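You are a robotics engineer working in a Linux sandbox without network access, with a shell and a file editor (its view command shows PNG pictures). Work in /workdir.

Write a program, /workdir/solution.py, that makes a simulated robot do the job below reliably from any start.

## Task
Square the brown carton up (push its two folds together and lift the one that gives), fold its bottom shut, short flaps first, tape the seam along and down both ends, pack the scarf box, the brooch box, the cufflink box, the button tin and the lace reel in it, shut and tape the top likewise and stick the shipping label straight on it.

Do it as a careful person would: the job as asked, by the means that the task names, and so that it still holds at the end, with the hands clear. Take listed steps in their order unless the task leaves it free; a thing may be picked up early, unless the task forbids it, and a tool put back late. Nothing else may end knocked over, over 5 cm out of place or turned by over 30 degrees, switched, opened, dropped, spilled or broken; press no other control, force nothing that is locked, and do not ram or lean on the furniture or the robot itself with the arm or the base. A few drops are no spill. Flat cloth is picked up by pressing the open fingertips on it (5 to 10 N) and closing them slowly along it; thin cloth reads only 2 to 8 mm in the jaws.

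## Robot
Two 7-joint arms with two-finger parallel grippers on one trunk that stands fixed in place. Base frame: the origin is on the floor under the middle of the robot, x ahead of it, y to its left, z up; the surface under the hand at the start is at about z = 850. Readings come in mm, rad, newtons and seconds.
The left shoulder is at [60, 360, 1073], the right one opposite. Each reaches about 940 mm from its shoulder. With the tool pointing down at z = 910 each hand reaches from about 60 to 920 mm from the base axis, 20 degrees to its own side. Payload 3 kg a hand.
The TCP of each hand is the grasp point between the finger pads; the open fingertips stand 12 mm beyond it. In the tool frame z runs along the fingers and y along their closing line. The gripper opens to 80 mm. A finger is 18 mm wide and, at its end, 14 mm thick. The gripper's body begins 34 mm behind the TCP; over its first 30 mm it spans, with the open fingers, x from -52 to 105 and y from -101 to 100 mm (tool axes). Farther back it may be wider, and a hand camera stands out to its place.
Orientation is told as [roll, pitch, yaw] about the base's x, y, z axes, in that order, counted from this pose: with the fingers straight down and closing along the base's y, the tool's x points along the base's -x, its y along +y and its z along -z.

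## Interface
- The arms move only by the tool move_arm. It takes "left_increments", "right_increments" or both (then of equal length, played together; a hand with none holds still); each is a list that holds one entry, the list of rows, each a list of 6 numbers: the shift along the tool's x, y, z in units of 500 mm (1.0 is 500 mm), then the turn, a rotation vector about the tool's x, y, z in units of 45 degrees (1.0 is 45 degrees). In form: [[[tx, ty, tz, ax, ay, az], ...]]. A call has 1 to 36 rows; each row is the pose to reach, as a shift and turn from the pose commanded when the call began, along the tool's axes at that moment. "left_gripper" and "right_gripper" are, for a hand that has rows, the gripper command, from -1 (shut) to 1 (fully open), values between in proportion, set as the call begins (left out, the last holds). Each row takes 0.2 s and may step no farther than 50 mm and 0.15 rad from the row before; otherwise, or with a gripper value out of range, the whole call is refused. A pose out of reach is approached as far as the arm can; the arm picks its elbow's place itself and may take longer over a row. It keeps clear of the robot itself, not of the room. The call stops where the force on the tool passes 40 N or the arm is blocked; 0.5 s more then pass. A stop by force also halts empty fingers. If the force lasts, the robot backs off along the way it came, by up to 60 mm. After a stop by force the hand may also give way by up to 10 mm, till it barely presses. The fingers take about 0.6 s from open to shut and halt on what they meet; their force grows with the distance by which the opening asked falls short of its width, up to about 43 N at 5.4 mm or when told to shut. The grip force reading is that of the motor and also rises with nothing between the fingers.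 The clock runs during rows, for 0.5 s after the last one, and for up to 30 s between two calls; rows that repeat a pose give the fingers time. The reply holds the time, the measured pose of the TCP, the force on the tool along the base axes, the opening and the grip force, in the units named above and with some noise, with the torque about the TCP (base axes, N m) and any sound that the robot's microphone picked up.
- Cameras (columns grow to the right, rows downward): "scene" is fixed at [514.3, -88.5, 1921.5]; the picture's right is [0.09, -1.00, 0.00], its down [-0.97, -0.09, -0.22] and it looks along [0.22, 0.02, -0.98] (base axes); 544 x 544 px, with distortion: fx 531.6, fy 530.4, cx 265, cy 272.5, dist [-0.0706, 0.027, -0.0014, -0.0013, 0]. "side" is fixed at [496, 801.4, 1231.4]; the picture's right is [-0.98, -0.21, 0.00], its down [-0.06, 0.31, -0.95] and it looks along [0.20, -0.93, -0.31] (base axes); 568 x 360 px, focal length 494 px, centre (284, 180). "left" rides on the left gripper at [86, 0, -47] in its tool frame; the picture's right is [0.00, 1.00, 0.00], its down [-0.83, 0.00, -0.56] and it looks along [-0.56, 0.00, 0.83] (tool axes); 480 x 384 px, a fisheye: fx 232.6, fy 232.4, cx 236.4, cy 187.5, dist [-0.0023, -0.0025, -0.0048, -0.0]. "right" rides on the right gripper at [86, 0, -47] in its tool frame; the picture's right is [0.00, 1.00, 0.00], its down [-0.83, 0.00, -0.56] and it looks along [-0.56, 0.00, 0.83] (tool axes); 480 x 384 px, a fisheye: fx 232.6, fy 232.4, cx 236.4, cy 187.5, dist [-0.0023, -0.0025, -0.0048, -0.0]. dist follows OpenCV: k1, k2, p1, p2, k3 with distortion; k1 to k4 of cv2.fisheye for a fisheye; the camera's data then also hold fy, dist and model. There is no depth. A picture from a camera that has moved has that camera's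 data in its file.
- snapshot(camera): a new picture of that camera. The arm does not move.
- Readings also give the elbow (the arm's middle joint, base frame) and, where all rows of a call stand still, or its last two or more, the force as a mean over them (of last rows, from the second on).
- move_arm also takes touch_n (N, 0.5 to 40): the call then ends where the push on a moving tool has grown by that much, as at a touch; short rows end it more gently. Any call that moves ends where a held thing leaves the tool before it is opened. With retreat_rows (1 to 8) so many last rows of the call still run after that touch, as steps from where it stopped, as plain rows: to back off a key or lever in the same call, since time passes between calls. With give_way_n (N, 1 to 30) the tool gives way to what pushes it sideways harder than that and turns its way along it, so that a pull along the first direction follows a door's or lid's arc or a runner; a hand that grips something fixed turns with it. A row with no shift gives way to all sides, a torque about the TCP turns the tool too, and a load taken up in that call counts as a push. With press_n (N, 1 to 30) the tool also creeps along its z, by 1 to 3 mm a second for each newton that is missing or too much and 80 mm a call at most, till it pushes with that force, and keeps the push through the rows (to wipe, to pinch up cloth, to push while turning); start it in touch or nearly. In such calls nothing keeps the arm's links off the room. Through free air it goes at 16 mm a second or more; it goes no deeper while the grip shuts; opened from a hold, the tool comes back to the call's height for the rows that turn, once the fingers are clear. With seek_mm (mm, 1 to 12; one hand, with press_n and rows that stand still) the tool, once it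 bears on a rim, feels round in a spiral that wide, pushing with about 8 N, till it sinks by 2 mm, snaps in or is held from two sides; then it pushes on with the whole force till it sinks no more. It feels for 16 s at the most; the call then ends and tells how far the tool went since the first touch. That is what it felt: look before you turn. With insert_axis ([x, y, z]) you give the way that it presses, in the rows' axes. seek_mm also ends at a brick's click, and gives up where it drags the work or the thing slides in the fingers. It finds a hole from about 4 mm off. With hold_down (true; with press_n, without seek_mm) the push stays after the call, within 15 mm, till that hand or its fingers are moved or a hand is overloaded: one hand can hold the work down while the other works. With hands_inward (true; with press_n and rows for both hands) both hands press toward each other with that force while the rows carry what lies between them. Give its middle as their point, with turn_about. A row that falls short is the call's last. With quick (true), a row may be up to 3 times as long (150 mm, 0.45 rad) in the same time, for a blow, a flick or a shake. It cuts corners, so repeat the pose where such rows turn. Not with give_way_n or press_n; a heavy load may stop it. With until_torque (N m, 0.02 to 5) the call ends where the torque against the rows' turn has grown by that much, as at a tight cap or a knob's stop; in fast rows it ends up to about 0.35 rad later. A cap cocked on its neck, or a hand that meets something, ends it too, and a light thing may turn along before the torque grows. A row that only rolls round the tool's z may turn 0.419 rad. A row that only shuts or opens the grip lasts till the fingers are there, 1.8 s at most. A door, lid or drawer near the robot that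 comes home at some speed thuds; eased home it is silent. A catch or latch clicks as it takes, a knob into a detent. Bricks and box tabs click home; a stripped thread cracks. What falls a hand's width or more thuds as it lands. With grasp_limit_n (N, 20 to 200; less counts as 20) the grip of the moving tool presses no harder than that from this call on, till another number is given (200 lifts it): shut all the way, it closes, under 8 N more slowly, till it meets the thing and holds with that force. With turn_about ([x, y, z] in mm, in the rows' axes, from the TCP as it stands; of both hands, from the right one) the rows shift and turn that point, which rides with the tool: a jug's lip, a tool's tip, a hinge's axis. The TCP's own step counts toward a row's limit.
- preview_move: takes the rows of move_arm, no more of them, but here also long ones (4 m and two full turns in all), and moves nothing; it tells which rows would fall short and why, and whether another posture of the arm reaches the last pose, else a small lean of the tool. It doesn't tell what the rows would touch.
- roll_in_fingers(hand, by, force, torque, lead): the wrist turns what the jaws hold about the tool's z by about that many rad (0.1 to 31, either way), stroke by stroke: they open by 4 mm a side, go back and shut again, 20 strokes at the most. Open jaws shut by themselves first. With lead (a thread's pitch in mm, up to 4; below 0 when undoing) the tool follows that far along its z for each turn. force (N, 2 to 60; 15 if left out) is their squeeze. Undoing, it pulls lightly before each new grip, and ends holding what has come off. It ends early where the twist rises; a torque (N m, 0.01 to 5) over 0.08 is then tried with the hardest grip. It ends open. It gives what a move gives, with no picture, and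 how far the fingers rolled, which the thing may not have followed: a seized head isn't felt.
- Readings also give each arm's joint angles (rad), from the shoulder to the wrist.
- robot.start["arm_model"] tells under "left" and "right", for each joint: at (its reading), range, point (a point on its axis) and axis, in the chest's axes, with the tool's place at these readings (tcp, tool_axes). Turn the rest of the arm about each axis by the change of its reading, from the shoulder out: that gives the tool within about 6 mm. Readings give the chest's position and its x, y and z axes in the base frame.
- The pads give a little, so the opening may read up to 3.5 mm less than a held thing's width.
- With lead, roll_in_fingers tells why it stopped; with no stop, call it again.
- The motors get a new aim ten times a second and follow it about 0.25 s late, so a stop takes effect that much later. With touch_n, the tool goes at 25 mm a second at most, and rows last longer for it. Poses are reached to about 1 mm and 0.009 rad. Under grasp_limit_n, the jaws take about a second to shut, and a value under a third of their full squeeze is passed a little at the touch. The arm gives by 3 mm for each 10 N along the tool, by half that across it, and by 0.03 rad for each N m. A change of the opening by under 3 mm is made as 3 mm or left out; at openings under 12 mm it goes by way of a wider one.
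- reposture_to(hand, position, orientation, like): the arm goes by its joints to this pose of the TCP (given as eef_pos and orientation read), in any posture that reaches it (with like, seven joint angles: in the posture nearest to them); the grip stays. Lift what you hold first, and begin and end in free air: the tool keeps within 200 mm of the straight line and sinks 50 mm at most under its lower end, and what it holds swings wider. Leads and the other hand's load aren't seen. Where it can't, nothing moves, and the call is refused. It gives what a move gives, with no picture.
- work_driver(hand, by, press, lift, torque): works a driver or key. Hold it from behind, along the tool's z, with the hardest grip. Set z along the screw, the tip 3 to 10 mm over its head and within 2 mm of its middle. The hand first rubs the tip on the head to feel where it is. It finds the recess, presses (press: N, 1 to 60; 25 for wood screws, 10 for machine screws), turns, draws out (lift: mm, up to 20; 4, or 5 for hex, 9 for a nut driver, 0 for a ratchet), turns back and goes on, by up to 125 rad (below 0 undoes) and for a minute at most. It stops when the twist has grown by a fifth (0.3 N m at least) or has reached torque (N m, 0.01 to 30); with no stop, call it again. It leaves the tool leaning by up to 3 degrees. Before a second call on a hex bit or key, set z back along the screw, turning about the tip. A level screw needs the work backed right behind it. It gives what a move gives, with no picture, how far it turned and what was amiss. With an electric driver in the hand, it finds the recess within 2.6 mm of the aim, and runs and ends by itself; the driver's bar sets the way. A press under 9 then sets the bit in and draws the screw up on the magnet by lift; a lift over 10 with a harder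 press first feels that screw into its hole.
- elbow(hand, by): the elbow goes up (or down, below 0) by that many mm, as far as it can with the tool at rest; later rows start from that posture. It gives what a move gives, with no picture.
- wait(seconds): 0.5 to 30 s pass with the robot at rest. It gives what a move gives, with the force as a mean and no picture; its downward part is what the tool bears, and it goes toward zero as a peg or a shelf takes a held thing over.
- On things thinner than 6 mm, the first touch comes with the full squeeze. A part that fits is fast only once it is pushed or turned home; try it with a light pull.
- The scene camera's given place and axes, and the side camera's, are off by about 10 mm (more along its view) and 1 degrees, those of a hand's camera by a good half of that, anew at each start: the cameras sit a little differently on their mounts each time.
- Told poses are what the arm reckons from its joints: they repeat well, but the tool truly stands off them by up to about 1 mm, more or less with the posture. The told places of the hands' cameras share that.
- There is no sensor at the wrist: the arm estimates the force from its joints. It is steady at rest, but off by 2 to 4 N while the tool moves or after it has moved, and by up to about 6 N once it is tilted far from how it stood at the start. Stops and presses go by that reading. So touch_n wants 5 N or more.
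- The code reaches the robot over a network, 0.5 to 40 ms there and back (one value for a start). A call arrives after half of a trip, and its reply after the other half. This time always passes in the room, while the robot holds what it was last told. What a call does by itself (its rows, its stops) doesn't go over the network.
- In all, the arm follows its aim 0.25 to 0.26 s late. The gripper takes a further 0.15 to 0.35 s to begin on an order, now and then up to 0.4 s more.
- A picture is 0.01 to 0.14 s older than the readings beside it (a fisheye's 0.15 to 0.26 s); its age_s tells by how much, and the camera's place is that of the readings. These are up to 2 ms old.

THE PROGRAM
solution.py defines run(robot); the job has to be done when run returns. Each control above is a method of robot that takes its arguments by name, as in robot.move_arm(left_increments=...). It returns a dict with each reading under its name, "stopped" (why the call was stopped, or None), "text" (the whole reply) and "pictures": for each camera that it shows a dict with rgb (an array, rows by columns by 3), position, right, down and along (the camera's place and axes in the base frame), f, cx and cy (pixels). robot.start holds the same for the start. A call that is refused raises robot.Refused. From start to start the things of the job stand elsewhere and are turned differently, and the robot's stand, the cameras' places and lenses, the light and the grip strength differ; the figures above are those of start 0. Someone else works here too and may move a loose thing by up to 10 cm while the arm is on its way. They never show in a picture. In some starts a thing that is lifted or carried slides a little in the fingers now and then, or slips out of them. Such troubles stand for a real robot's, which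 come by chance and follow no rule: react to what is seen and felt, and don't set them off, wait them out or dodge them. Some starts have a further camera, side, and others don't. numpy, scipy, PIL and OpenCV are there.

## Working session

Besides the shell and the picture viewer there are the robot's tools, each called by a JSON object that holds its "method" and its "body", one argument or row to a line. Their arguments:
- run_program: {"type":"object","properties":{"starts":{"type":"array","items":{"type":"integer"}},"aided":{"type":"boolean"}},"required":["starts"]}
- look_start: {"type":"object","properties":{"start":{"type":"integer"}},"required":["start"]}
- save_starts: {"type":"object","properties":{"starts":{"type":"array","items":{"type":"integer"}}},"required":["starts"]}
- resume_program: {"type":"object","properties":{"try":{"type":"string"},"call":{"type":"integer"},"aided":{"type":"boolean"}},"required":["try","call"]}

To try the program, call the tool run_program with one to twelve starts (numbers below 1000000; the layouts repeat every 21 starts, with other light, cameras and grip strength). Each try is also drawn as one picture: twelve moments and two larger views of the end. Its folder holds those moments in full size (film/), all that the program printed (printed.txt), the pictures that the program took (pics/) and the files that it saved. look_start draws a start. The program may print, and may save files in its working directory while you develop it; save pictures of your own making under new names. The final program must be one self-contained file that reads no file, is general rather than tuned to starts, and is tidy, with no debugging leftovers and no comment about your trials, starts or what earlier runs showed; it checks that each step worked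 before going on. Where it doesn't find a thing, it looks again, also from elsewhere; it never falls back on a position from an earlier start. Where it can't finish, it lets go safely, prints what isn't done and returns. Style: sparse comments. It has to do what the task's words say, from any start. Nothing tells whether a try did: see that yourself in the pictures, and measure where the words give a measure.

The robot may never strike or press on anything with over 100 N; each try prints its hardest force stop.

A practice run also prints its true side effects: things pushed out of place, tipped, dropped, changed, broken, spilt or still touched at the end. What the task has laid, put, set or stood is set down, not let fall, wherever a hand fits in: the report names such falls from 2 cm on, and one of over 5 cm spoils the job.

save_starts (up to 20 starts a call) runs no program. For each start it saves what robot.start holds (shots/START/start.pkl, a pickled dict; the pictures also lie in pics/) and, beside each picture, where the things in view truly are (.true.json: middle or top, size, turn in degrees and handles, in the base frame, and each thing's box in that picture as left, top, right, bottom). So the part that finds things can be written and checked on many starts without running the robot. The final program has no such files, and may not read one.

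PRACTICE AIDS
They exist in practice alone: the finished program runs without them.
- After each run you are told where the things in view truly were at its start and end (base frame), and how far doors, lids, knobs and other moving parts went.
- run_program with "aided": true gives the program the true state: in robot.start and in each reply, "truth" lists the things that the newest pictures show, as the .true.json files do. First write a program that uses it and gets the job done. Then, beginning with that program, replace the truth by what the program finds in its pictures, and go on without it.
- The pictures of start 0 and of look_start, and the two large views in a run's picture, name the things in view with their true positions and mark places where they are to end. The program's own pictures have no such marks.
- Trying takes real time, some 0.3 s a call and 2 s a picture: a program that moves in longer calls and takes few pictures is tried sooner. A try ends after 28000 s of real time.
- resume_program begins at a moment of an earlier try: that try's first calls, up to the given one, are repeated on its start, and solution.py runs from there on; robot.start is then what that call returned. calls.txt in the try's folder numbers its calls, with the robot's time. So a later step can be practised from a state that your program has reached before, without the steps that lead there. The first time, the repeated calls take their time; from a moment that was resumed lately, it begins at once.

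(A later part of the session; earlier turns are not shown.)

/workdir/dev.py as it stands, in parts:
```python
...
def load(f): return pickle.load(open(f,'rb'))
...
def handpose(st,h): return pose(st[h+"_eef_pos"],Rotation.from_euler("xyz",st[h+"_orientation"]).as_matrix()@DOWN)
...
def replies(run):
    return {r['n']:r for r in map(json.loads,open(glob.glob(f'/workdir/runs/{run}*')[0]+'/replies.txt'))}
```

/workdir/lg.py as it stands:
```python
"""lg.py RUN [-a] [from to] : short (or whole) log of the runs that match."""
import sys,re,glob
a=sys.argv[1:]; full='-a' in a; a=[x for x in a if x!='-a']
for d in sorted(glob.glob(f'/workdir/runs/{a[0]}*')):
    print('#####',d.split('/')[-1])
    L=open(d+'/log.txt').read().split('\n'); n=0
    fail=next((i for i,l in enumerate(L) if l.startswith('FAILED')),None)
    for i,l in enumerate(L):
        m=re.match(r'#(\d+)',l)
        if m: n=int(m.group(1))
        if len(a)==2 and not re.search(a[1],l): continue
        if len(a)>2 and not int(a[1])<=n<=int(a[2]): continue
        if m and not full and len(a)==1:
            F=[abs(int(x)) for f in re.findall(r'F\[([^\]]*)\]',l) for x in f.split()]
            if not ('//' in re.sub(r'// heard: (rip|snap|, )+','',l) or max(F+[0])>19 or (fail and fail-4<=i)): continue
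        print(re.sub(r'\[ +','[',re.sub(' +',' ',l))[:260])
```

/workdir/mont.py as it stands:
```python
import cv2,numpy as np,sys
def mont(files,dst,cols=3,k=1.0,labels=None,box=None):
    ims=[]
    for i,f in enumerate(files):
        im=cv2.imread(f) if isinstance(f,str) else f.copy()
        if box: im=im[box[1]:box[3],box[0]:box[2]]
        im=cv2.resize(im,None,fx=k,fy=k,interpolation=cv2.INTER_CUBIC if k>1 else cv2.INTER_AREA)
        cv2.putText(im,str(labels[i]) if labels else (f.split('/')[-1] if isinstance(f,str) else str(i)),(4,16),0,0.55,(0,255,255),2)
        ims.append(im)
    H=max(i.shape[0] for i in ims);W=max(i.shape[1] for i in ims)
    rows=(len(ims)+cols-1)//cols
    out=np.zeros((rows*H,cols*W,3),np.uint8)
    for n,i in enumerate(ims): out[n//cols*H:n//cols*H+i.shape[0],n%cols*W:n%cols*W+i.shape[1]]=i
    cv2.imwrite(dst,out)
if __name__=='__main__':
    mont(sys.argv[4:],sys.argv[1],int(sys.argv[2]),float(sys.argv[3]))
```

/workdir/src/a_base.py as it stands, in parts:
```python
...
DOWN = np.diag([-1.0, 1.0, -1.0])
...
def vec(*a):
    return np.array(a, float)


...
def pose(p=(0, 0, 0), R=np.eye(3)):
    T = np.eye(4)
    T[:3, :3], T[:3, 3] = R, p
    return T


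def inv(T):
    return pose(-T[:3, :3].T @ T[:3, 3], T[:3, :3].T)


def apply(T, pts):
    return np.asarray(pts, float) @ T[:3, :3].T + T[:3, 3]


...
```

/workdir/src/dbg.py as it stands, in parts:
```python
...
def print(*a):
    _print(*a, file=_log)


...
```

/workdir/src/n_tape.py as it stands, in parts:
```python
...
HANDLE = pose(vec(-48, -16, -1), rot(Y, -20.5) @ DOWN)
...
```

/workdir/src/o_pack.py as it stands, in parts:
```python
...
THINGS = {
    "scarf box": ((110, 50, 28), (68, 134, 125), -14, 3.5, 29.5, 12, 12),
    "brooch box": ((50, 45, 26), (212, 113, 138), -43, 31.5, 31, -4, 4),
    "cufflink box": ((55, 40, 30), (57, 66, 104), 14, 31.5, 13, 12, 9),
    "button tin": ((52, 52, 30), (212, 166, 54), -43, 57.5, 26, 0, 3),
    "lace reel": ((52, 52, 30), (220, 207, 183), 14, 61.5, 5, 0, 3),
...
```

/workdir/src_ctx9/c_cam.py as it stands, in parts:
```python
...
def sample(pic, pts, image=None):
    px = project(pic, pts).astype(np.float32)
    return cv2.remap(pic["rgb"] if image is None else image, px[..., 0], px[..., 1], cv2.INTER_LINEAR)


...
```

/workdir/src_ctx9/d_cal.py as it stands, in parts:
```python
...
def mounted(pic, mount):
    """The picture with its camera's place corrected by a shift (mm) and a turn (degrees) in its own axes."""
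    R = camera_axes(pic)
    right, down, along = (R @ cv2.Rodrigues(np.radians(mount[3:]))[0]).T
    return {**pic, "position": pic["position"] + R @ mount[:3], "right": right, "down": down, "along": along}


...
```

```bash
cd /workdir && python3 lg.py 073_start37 -a 344 358 | sed 's/:: W.* at/@/'; python3 - <<'E'
exec(open('/workdir/dev.py').read())
import json
for run in ('073_start37','073_start27','073_start24','073_start23'):
  print(run)
  for l in open(f'/workdir/runs/{run}/replies.txt'):
    r=json.loads(l)
    if not re.match('take_gun:94|tape_|put_gun|drag',r['where']): continue
    g=[t for t in r.get('truth') or [] if t['name']=='red tape gun']
    if not g: continue
    T=pose(r['right_eef_pos'],Rotation.from_euler('xyz',r['right_orientation']).as_matrix()@DOWN)
    G=T@inv(HANDLE)
    if r['right_grip_width']<26 and not r['where'].startswith('drag'): print(' ',r['n'],r['where'][5:],apply(inv(G),g[0]['centre']).round().astype(int),end=';')
  print()
E
```

```text
##### 073_start37
#344 732s tape_seam:1002 |l [672 24 971] F[3 -1 10] w79.9 |r [377 13 1006] F[-2 2 -3] w22.4 @ [673 -40 902] 170
#345 736s tape_seam:1003 |l [672 24 971] F[2 0 10] w79.9 |r [407 -195 1195] F[0 3 -3] w22.1 // heard: snap @ [673 -40 902] 170
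#346 737s tape_seam:1004 |l [671 24 1033] F[1 -1 0] w79.9 @ [673 -40 902] 170
#347 742s put_gun:948 |r [660 -344 898] F[-2 0 11] w22.1 @ [673 -40 902] 170
#348 744s put_gun:949 |r [661 -344 894] F[-7 -2 31] w21.8 @ [673 -40 902] 170
#349 747s put_gun:950 |r [661 -344 895] F[1 -1 -1] w44.9 @ [673 -40 902] 170
#350 748s put_gun:951 |r [660 -344 892] F[0 0 0] w44.9 @ [673 -40 902] 170
#351 749s drag_gun:927 |r [660 -344 901] F[0 0 0] w44.9 @ [673 -40 902] 170
#352 751s drag_gun:928 |r [660 -344 901] F[-1 0 2] w21.8 g31 @ [673 -40 902] 170
#353 755s drag_gun:929 |r [706 -410 902] F[0 -1 -1] w21.8 @ [673 -40 902] 170
#354 757s drag_gun:930 |r [706 -410 902] F[-1 0 1] w44.9 @ [673 -40 902] 170
#355 759s put_gun:953 |r [706 -410 1001] F[0 1 0] w44.9 @ [673 -40 902] 170
#356 760s tape:1280 |l [620 24 1159] F[1 1 0] w79.9 @ [673 -40 902] 170
#357 764s tape:1280 reposture_to |l [520 250 1170] F[2 -1 1] w79.9 q[0. -0.3 0.2 2.1 0.1 1.3 0.2] @ [674 -40 902] 170
#358 767s watch:816 |r [610 -124 1135] F[0 1 2] w79.9 @ [673 -40 902] 170
SEEN p34 carton [669.8 -42. -9.3] [91 90 90 84 86] score 0.38 err [-1.9 -2.3 0.7] [-0. 0. 0. -6. -4.] cpu 0.3
=== 8 label t=766.8
073_start37
  126 gun:940 [ 1  2 -2];  127 gun:941 [ 1  2 -1];  128 seam:989 [ 0  1 -1];  129 seam:990 [ 1  2 -2];  130 end:972 [ 1  1 -2];  131 end:973 [ 1  2 -2];  132 end:975 [ 1  2 -2];  133 seam:992 [ 0  2 -1];  134 seam:993 [ 1  2 -2];  135 seam:996 [ 1  2 -2];  136 seam:998 [ 1  2 -2];  137 seam:999 [ 1  2 -2];  138 seam:1000 [ 1  1 -2];  139 end:972 [ 1  1 -2];  140 end:973 [ 2 -1 -1];  141 end:975 [ 2 -3  0];  142 seam:1002 [ 1 -1 -1];  143 seam:1003 [ 1  1 -1];  144 seam:1004 [ 1  1 -1];  145 un:948 [ 1  1 -2];  146 un:949 [ 0  1 -2];  328 gun:940 [2 1 0];  329 gun:941 [2 2 0];  330 seam:989 [ 2  2 -1];  331 seam:990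 [ 1  1 -1];  332 end:972 [1 1 0];  333 end:973 [ 2  3 -1];  334 end:975 [1 3 0];  335 seam:992 [ 2  3 -1];  336 seam:993 [2 4 0];  337 seam:996 [2 4 0];  338 seam:998 [2 4 0];  339 seam:999 [1 4 0];  340 seam:1000 [ 3  1 -1];  341 end:972 [3 1 0];  342 end:973 [3 0 0];  343 end:975 [ 4 -1 -1];  344 seam:1002 [ 3 -1  0];  345 seam:1003 [ 2  1 -1];  346 seam:1004 [ 2  1 -1];  347 un:948 [ 1  1 16];  348 un:949 [ 0  1 20];
073_start27
  125 gun:940 [ 1  0 -1];  126 gun:941 [ 1  0 -1];  127 seam:989 [ 1  2 -1];  128 seam:990 [2 2 0];  129 end:972 [ 1  2 -1];  130 end:973 [ 1  2 -1];  131 end:975 [ 1  3 -1];  132 seam:992 [ 1  3 -1];  133 seam:993 [0 8 0];  134 seam:996 [1 8 0];  135 seam:998 [ 1  8 -1];  136 seam:999 [1 7 0];  137 seam:1000 [4 0 0];  138 end:972 [4 0 0];  139 end:973 [ 5 -2  1];  140 end:975 [ 6 -4  1];  141 seam:1002 [ 5 -4  1];  142 seam:1003 [5 0 1];  143 seam:1004 [4 0 1];  144 un:948 [ 4  0 -3];  145 un:949 [ 4  0 -2];  326 gun:940 [ 2 -1  0];  327 gun:941 [2 0 0];  328 seam:989 [3 2 1];  329 seam:990 [2 2 1];  330 end:972 [2 2 1];  331 end:973 [3 3 1];  332 end:975 [2 4 1];  333 seam:992 [3 4 1];  334 seam:993 [2 6 1];  335 seam:996 [2 6 1];  336 seam:998 [2 6 1];  337 seam:999 [2 5 1];  338 seam:1000 [ 5 -1  1];  339 end:972 [5 0 0];  340 end:973 [ 6 -2  1];  341 end:975 [ 7 -5  2];  342 seam:1002 [ 7 -5  2];  343 seam:1003 [6 1 1];  344 seam:1004 [5 1 1];  345 un:948 [ 6  0 -4];  346 un:949 [ 6  0 -1];
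073_start24
  126 gun:940 [2 2 0];  127 gun:941 [2 3 0];  128 seam:989 [ 2  1 -1];  129 seam:990 [ 3  1 -1];  130 end:972 [ 3  1 -1];  131 end:973 [ 3  1 -2];  132 end:975 [ 3  1 -1];  133 seam:992 [ 3  1 -1];  134 seam:993 [ 2  3 -1];  135 seam:996 [2 3 0];  136 seam:998 [ 2  3 -1];  137 seam:999 [ 2  3 -1];  138 seam:1000 [ 4 -1  0];  139 end:972 [ 3 -1  1];  140 end:973 [ 4 -2  1];  141 end:975 [ 3 -3  1];  142 seam:1002 [ 2 -1  0];  143 seam:1003 [ 3  0 -1];  144 seam:1004 [ 3  1 -1];  145 un:948 [ 2  2 -1];  146 un:949 [ 2  2 -1];  316 gun:940 [-2  3  2];  317 gun:941 [-2  3  1];  318 seam:989 [-1  1  1];  319 seam:990 [-1  1  1];  320 end:972 [-1  1  1];  321 end:973 [-2  1  1];  322 end:975 [-2  2  1];  323 seam:992 [-1  1  1];  324 seam:993 [-1  0  1];  325 seam:996 [-1  0  2];  326 seam:998 [-1  0  2];  327 seam:999 [-1  0  1];  328 seam:1000 [-1 -1  2];  329 end:972 [-2 -1  2];  330 end:973 [-1  0  2];  331 end:975 [-1 -1  3];  332 seam:1002 [-2 -2  2];  333 seam:1003 [0 0 1];  334 seam:1004 [-1  0  1];  335 un:948 [-2  2  2];  336 un:949 [-2  2  2];
073_start23
  127 gun:940 [ 0  1 -2];  128 gun:941 [ 1  1 -1];  129 seam:989 [ 1  1 -1];  130 seam:990 [ 1  0 -1];  131 end:972 [ 0  1 -2];  132 end:973 [ 1  1 -1];  133 end:975 [ 1  1 -2];  134 seam:992 [ 0  2 -2];  135 seam:993 [ 1  1 -1];  136 seam:996 [ 1  1 -1];  137 seam:998 [ 1  2 -1];  138 seam:999 [ 1  2 -2];  139 seam:1000 [ 1  1 -1];  140 end:972 [ 1  1 -1];
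```

```bash
cd /workdir && ls runs/073_start37/film; python3 mont.py v/a.png 3 1.0 runs/073_start37/p32_right.png runs/073_start37/p33_right.png runs/073_start37/p35_right.png
```

```text
00_0s.png
01_34s.png
02_73s.png
03_97s.png
04_147s.png
05_186s.png
06_265s.png
07_332s.png
08_463s.png
09_573s.png
10_747s.png
11_816s.png
```

View /workdir/v/a.png

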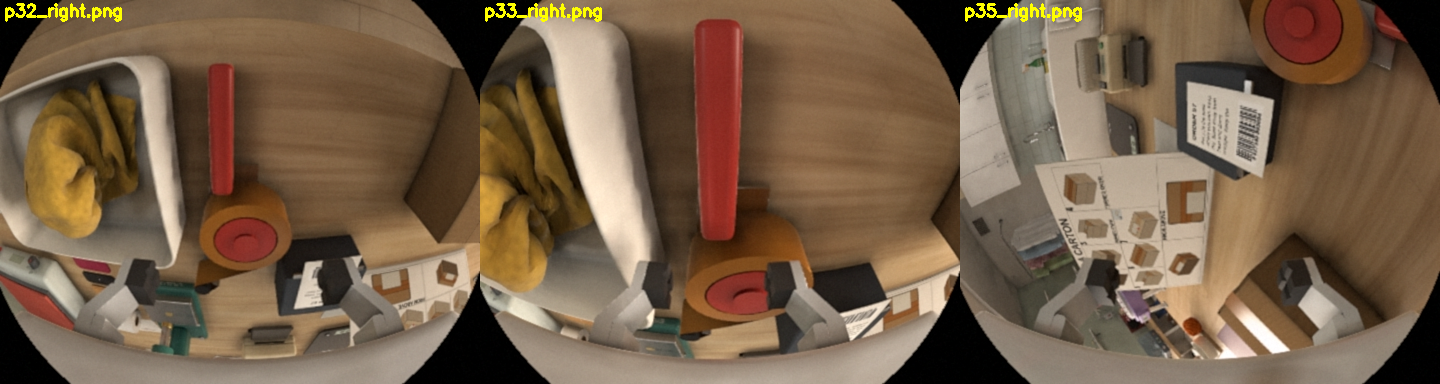

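```bash
cd /workdir && grep -n "^def " dev.py; cat > t27.py <<'E'
exec(open('dev.py').read())
out=[]
for f,z in (('p10_right',0),('p10_right',55),('p04_right',0),('p04_right',55)):
    d=pickle.load(open(f'runs/073_start37/{f}.pkl','rb')); m=pickle.load(open('runs/073_start37/p32_right.pkl','rb'))['mount']
    pic=mounted(d['pic'],m)
    ys=np.arange(-200,-480,-0.8); xs=np.arange(960,580,-0.8)
    gx,gy=np.meshgrid(ys,xs); im=sample(pic,np.stack([gy,gx,0*gx+850+z],-1)).copy()
    for x in range(600,960,50): cv2.line(im,(0,int((960-x)/.8)),(8,int((960-x)/.8)),(255,255,0)); cv2.putText(im,str(x),(8,int((960-x)/.8)),0,.35,(255,255,0))
    for y in range(-250,-480,-50): cv2.line(im,(int((-200-y)/.8),0),(int((-200-y)/.8),8),(255,255,0)); cv2.putText(im,str(y),(int((-200-y)/.8),18),0,.35,(255,255,0))
    out.append(im)
cv2.imwrite('v/a.png',np.hstack(out)[:,:,::-1])
E
python3 t27.py
```

```text
4:def start(i): return pickle.load(open(f'/workdir/shots/{i}/start.pkl','rb'))
5:def true(i):
12:def load(f): return pickle.load(open(f,'rb'))
13:def iks(h,T,n=30,seed=0):
20:def pk(f): return load(f)['pic']
21:def tri(obs):
27:def gridded(pic,T,xs,ys,k=4,step=10):
41:def track(h,path,q,margin=0.05):
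46:def dense(way,step=25,turn=0.15):
51:def elbow(h,q): return CH[h].forward(q)[1][3]
52:def families(h,way,n=40,zmin=1200):
62:def best(h,way,n=12,zmin=1050,q0=None):
73:def handpose(st,h): return pose(st[h+"_eef_pos"],Rotation.from_euler("xyz",st[h+"_orientation"]).as_matrix()@DOWN)
74:def view_of(f,mount=None):
80:def survey_views(d):
83:def drawn(v,T,edges,blocks=(),k=2,colour=(0,255,0),im=None):
88:def tframe(t,dyaw=0): return on_table(*t['centre'][:2],t['yaw']+dyaw)
89:def truths(vs,n=None):
98:def as_A(*vs): return types.SimpleNamespace(last={'truth':[t for v in vs for t in v.truth or []]})
99:def pfile(d,n): return glob.glob(f'{d}/p{n:02d}_*.pkl')[0]
100:def replies(run):
```

View /workdir/v/a.png

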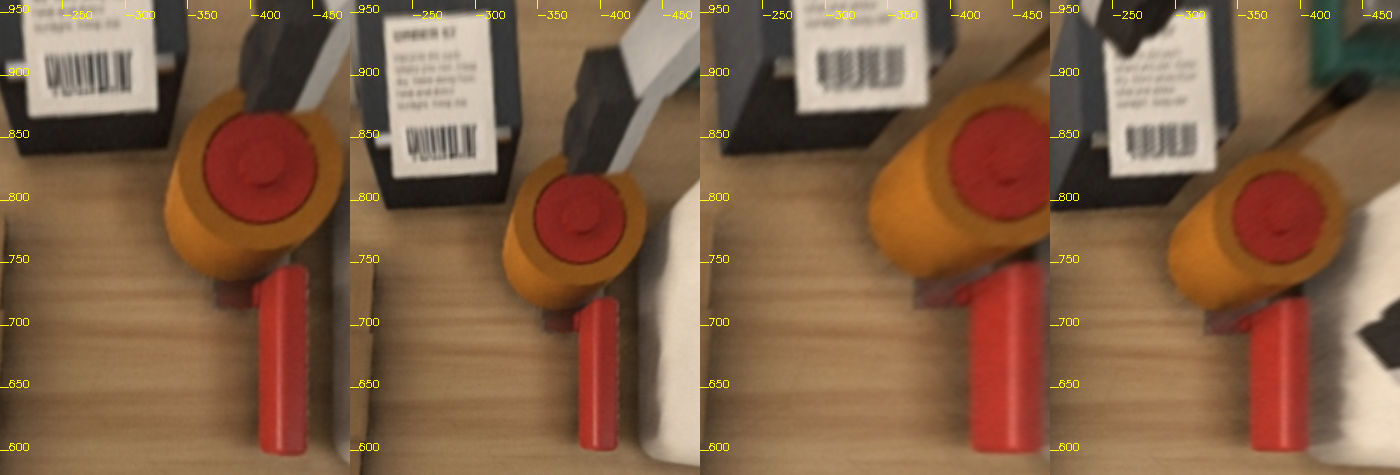

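```bash
cd /workdir && cat > t28.py <<'E'
exec(open('dev.py').read())
import json,glob
for d in sorted(glob.glob(f'runs/{sys.argv[1]}*')):
  print(d); first=None
  for l in open(d+'/replies.txt'):
    r=json.loads(l)
    if not re.match('put_in|pick|pack',r['where']): continue
    T=handpose(r,'left')
    g=[t for t in r.get('truth') or [] if t['name'] in THINGS]
    if not g: continue
    t=min(g,key=lambda t:np.linalg.norm(vec(*t['centre'])-T[:3,3]))
    if r['left_grasp_force']>5 and r['left_grip_width']<55:
        p=apply(inv(T),t['centre'])
        if first is None: first=p; print('  ',t['name'],p.round(),end=': ')
        else: print((p-first).round().astype(int),end=' ')
    elif first is not None: first=None; print('->',r['where'],t['centre'],t['yaw'])
E
python3 t28.py 07 | cut -c1-200; python3 lg.py 073_start27 -a 196 216 | sed 's/:: W.*//' | cut -c1-150
```

```text
runs/070_start1
##### 073_start27
#197 429s pick:1134 |l [706 257 948] F[0 -1 0] w79.7 
SEEN p24 thing brooch box [697. 254.7 13.6] err [-1.1 -0.1 -0.4] score 0.36 cpu 0.1
#199 431s pick:1143 |l [707 257 914] F[1 -2 0] w64.5 
#200 432s pick:1144 |l [707 257 879] F[-1 0 1] w64.5 
#201 434s pick:1145 |l [707 257 879] F[-1 0 1] w44.0 g19 
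#202 436s put_in:1156 |l [707 287 988] F[0 -1 0] w44.0 
#203 440s put_in:1157 |l [662 -124 1075] F[-2 0 -1] w44.0 
#204 443s put_in:1158 |l [663 -125 946] F[0 0 -1] w44.0 
#205 445s put_in:1159 |l [663 -125 906] F[-1 0 0] w44.0 
#206 446s put_in:1160 |l [663 -125 906] F[-1 -1 0] w58.9 
#207 449s put_in:1161 |l [663 -125 1074] F[0 0 -1] w58.9 
#208 454s pick:1134 |l [771 228 953] F[-1 0 0] w79.9 
SEEN p25 thing cufflink box [779.5 216.2 16. ] err [-0.7 -0.7 0. ] score 0.29 cpu 0.1
#210 455s pick:1143 |l [771 214 918] F[0 -1 1] w60.1 
#211 456s pick:1144 |l [771 214 884] F[0 -2 0] w60.1 
#212 458s pick:1145 |l [771 214 884] F[0 -2 0] w39.1 g19 
#213 460s put_in:1156 |l [771 235 972] F[-2 -1 0] w0.0 // stopped in row 4 (left hand): the held thing left the tool; the commanded pose is now the me
#214 462s pack:1172 |l [771 235 972] F[-1 0 -1] w0.0 
#215 466s search:1110 |l [623 151 1119] F[0 0 0] w79.9 
SEEN p26 thing cufflink box [781. 216.5 17.7] err [4.3 0.3 0.7] score 0.29 cpu 0.1
SEEN p26 thing cufflink box [776. 216. 16.8] err [-0.7 1.2 -0.2] score 0.28 cpu 0.1Traceback (most recent call last):
  File "/workdir/t28.py", line 5, in <module>
    for l in open(d+'/replies.txt'):
             ~~~~^^^^^^^^^^^^^^^^^^
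FileNotFoundError: [Errno 2] No such file or directory: 'runs/070_start1/replies.txt'
```

```bash
cd /workdir && python3 t28.py '07[23]' | cut -c1-200; grep -E "put_in|pick" runs/073_start37/log.txt | sed -n '7,16p' | sed 's/:: W.*//' | cut -c1-150
```

```text
runs/072_start22
   scarf box [-8. -1.  5.]: [ 0  2 -1] [-1  1  0] [-1  1 -1] [-1  1 -1] -> pack:1104 [670.0, -108.0, 868.0] -113.0
   brooch box [ 4.  1. 11.]: [-1  0  0] [-1  0  0] [-1  0 -1] -> pack:1104 [659.0, -132.0, 895.0] 68.0
   cufflink box [-10.  -3.  13.]: [-2  1  3] [-2  0  3] [-2  0  4] [-2  0  4] -> pack:1104 [687.0, -85.0, 897.0] -113.0
   button tin [1. 1. 7.]: [ 0 -1  0] [-1 -1  0] [-1 -1  0] -> pack:1104 [660.0, -131.0, 922.0] 103.0
   lace reel [-1.  0.  7.]: [-1  0 -1] [-1  0  0] [0 0 0] -> pack:1104 [682.0, -80.0, 927.0] 51.0
runs/072_start23
   scarf box [-9.  0.  5.]: [0 0 0] [0 0 0] [ 0 -1  0] [ 0  0 -1] -> pack:1104 [694.0, -53.0, 868.0] -113.0
   brooch box [ 3. -0. 12.]: [ 0  0 -1] [1 0 0] [0 0 0] [0 0 0] -> pack:1104 [684.0, -78.0, 894.0] -113.0
   cufflink box [-11.  -1.   9.]: [0 0 0] [0 1 0] [0 1 0] -> pack:1104 [705.0, -28.0, 897.0] 67.0
   button tin [-8. -0. 10.]: [1 0 0] [1 0 1] [1 0 0] [0 0 0] -> pack:1104 [686.0, -73.0, 925.0] -90.0
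   lace reel [-0.  0.  9.]: [0 0 0] [1 0 0] [0 0 0] -> pack:1104 [706.0, -27.0, 927.0] 40.0
runs/072_start27
runs/072_start37
   scarf box [-8. -0.  4.]: [0 1 0] [1 1 0] [0 1 0] [1 1 0] -> pack:1104 [670.0, -54.0, 868.0] -113.0
   brooch box [ 6. -1. 11.]: [0 1 0] [-1  1  0] [0 1 0] [0 1 0] -> pack:1104 [660.0, -80.0, 894.0] -113.0
   cufflink box [-11.   1.   8.]: -> pack:1101 [641.0, 121.0, 865.0] 40.0
runs/073_start22
runs/073_start23
runs/073_start24
   scarf box [-11.   1.   3.]: [1 0 0] [ 0 -1  0] [0 0 0] [0 0 0] -> put_in:1160 [669.0, -106.0, 868.0] -113.0
   brooch box [ 5.  0. 11.]: [-1  0  0] [ 0 -1 -1] [ 0 -1 -1] [ 0 -1  0] -> put_in:1160 [659.0, -134.0, 895.0] -113.0
   cufflink box [-11.   1.   9.]: [0 0 0] [-1 -1  0] [-1 -1  0] [-1 -1  0] -> put_in:1160 [682.0, -82.0, 896.0] -23.0
   button tin [-0.  1.  7.]: [ 1 -1  0] [ 0 -1  0] [ 0 -1  0] [ 0 -1  0] -> put_in:1160 [660.0, -133.0, 922.0] -105.0
   lace reel [-2.  1.  6.]: [0 0 0] [ 0 -1  0] [-1 -1  0] [-1 -1  0] -> put_in:1160 [681.0, -81.0, 927.0] -113.0
runs/073_start25
runs/073_start27
   scarf box [-10.   0.   5.]: [ 0  0 -1] [ 0  0 -1] [0 0 0] [ 0 -1 -1] -> put_in:1160 [671.0, -107.0, 868.0] 67.0
   brooch box [ 4. -0. 12.]: [0 0 0] [0 0 0] [ 0 -1  0] [ 0 -1  0] -> put_in:1160 [660.0, -134.0, 895.0] 67.0
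   cufflink box [-12.   1.   9.]: -> put_in:1156 [777.0, 215.0, 873.0] 17.0
   cufflink box [-13.   1.   8.]: [1 0 0] [0 0 0] [ 0 -1  0] [ 0 -1  0] -> put_in:1160 [682.0, -81.0, 897.0] 67.0
   button tin [0. 0. 7.]: [0 0 0] [0 0 0] [0 0 1] [ 0 -1  0] -> put_in:1160 [660.0, -133.0, 922.0] 43.0
   lace reel [0. 0. 8.]: [ 0  1 -1] [-1  0  0] [0 0 0] [-1  0  0] -> put_in:1160 [682.0, -82.0, 927.0] 32.0
runs/073_start37
   scarf box [-10.   0.   4.]: [0 0 0] [0 0 1] [1 1 1] [0 0 0] -> put_in:1160 [671.0, -52.0, 868.0] 67.0
   brooch box [ 5.  0. 11.]: [ 0 -1  1] -> put_in:1157 [684.0, 298.0, 871.0] 123.0
   brooch box [-102.    9.  177.]: -> pick:1134 [684.0, 298.0, 871.0] 123.0
   brooch box [ 6. -1. 12.]: [ 0  1 -1] [0 0 0] [-1  1  0] [0 1 0] -> put_in:1160 [659.0, -79.0, 894.0] -113.0
   cufflink box [-11.  -0.   9.]: [0 0 0] [0 1 0] [0 0 0] [1 1 0] -> put_in:1160 [681.0, -26.0, 897.0] 157.0
   button tin [2. 0. 8.]: [0 0 0] [ 0 -1  0] [-1 -1  0] [-1  0  0] -> put_in:1160 [659.0, -79.0, 922.0] 113.0
   lace reel [0. 0. 8.]: [1 0 0] [1 0 0] [0 0 0] [1 0 0] -> put_in:1160 [679.0, -28.0, 927.0] 102.0
#192 416s put_in:1158 |l [670 -58 928] F[0 2 -1] w49.2 
#193 418s put_in:1159 |l [669 -58 888] F[1 0 -2] w49.2 
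#194 420s put_in:1160 |l [669 -58 888] F[1 0 -1] w64.0 
#195 422s put_in:1161 |l [669 -59 1076] F[0 -1 0] w64.0 
#196 429s pick:1134 |l [694 329 948] F[1 -2 1] w79.9 
#198 431s pick:1143 |l [695 315 913] F[0 -2 1] w65.0 
#199 432s pick:1144 |l [694 315 878] F[0 -2 1] w65.0 
#200 435s pick:1145 |l [694 315 878] F[0 -2 1] w44.2 g19 
#201 436s put_in:1156 |l [695 345 989] F[-1 -1 0] w44.2 
#202 438s put_in:1157 |l [680 289 1075] F[0 0 0] w26.4 // heard: thud // stopped in row 10 (left hand): the held thing left the tool; the commanded po
```

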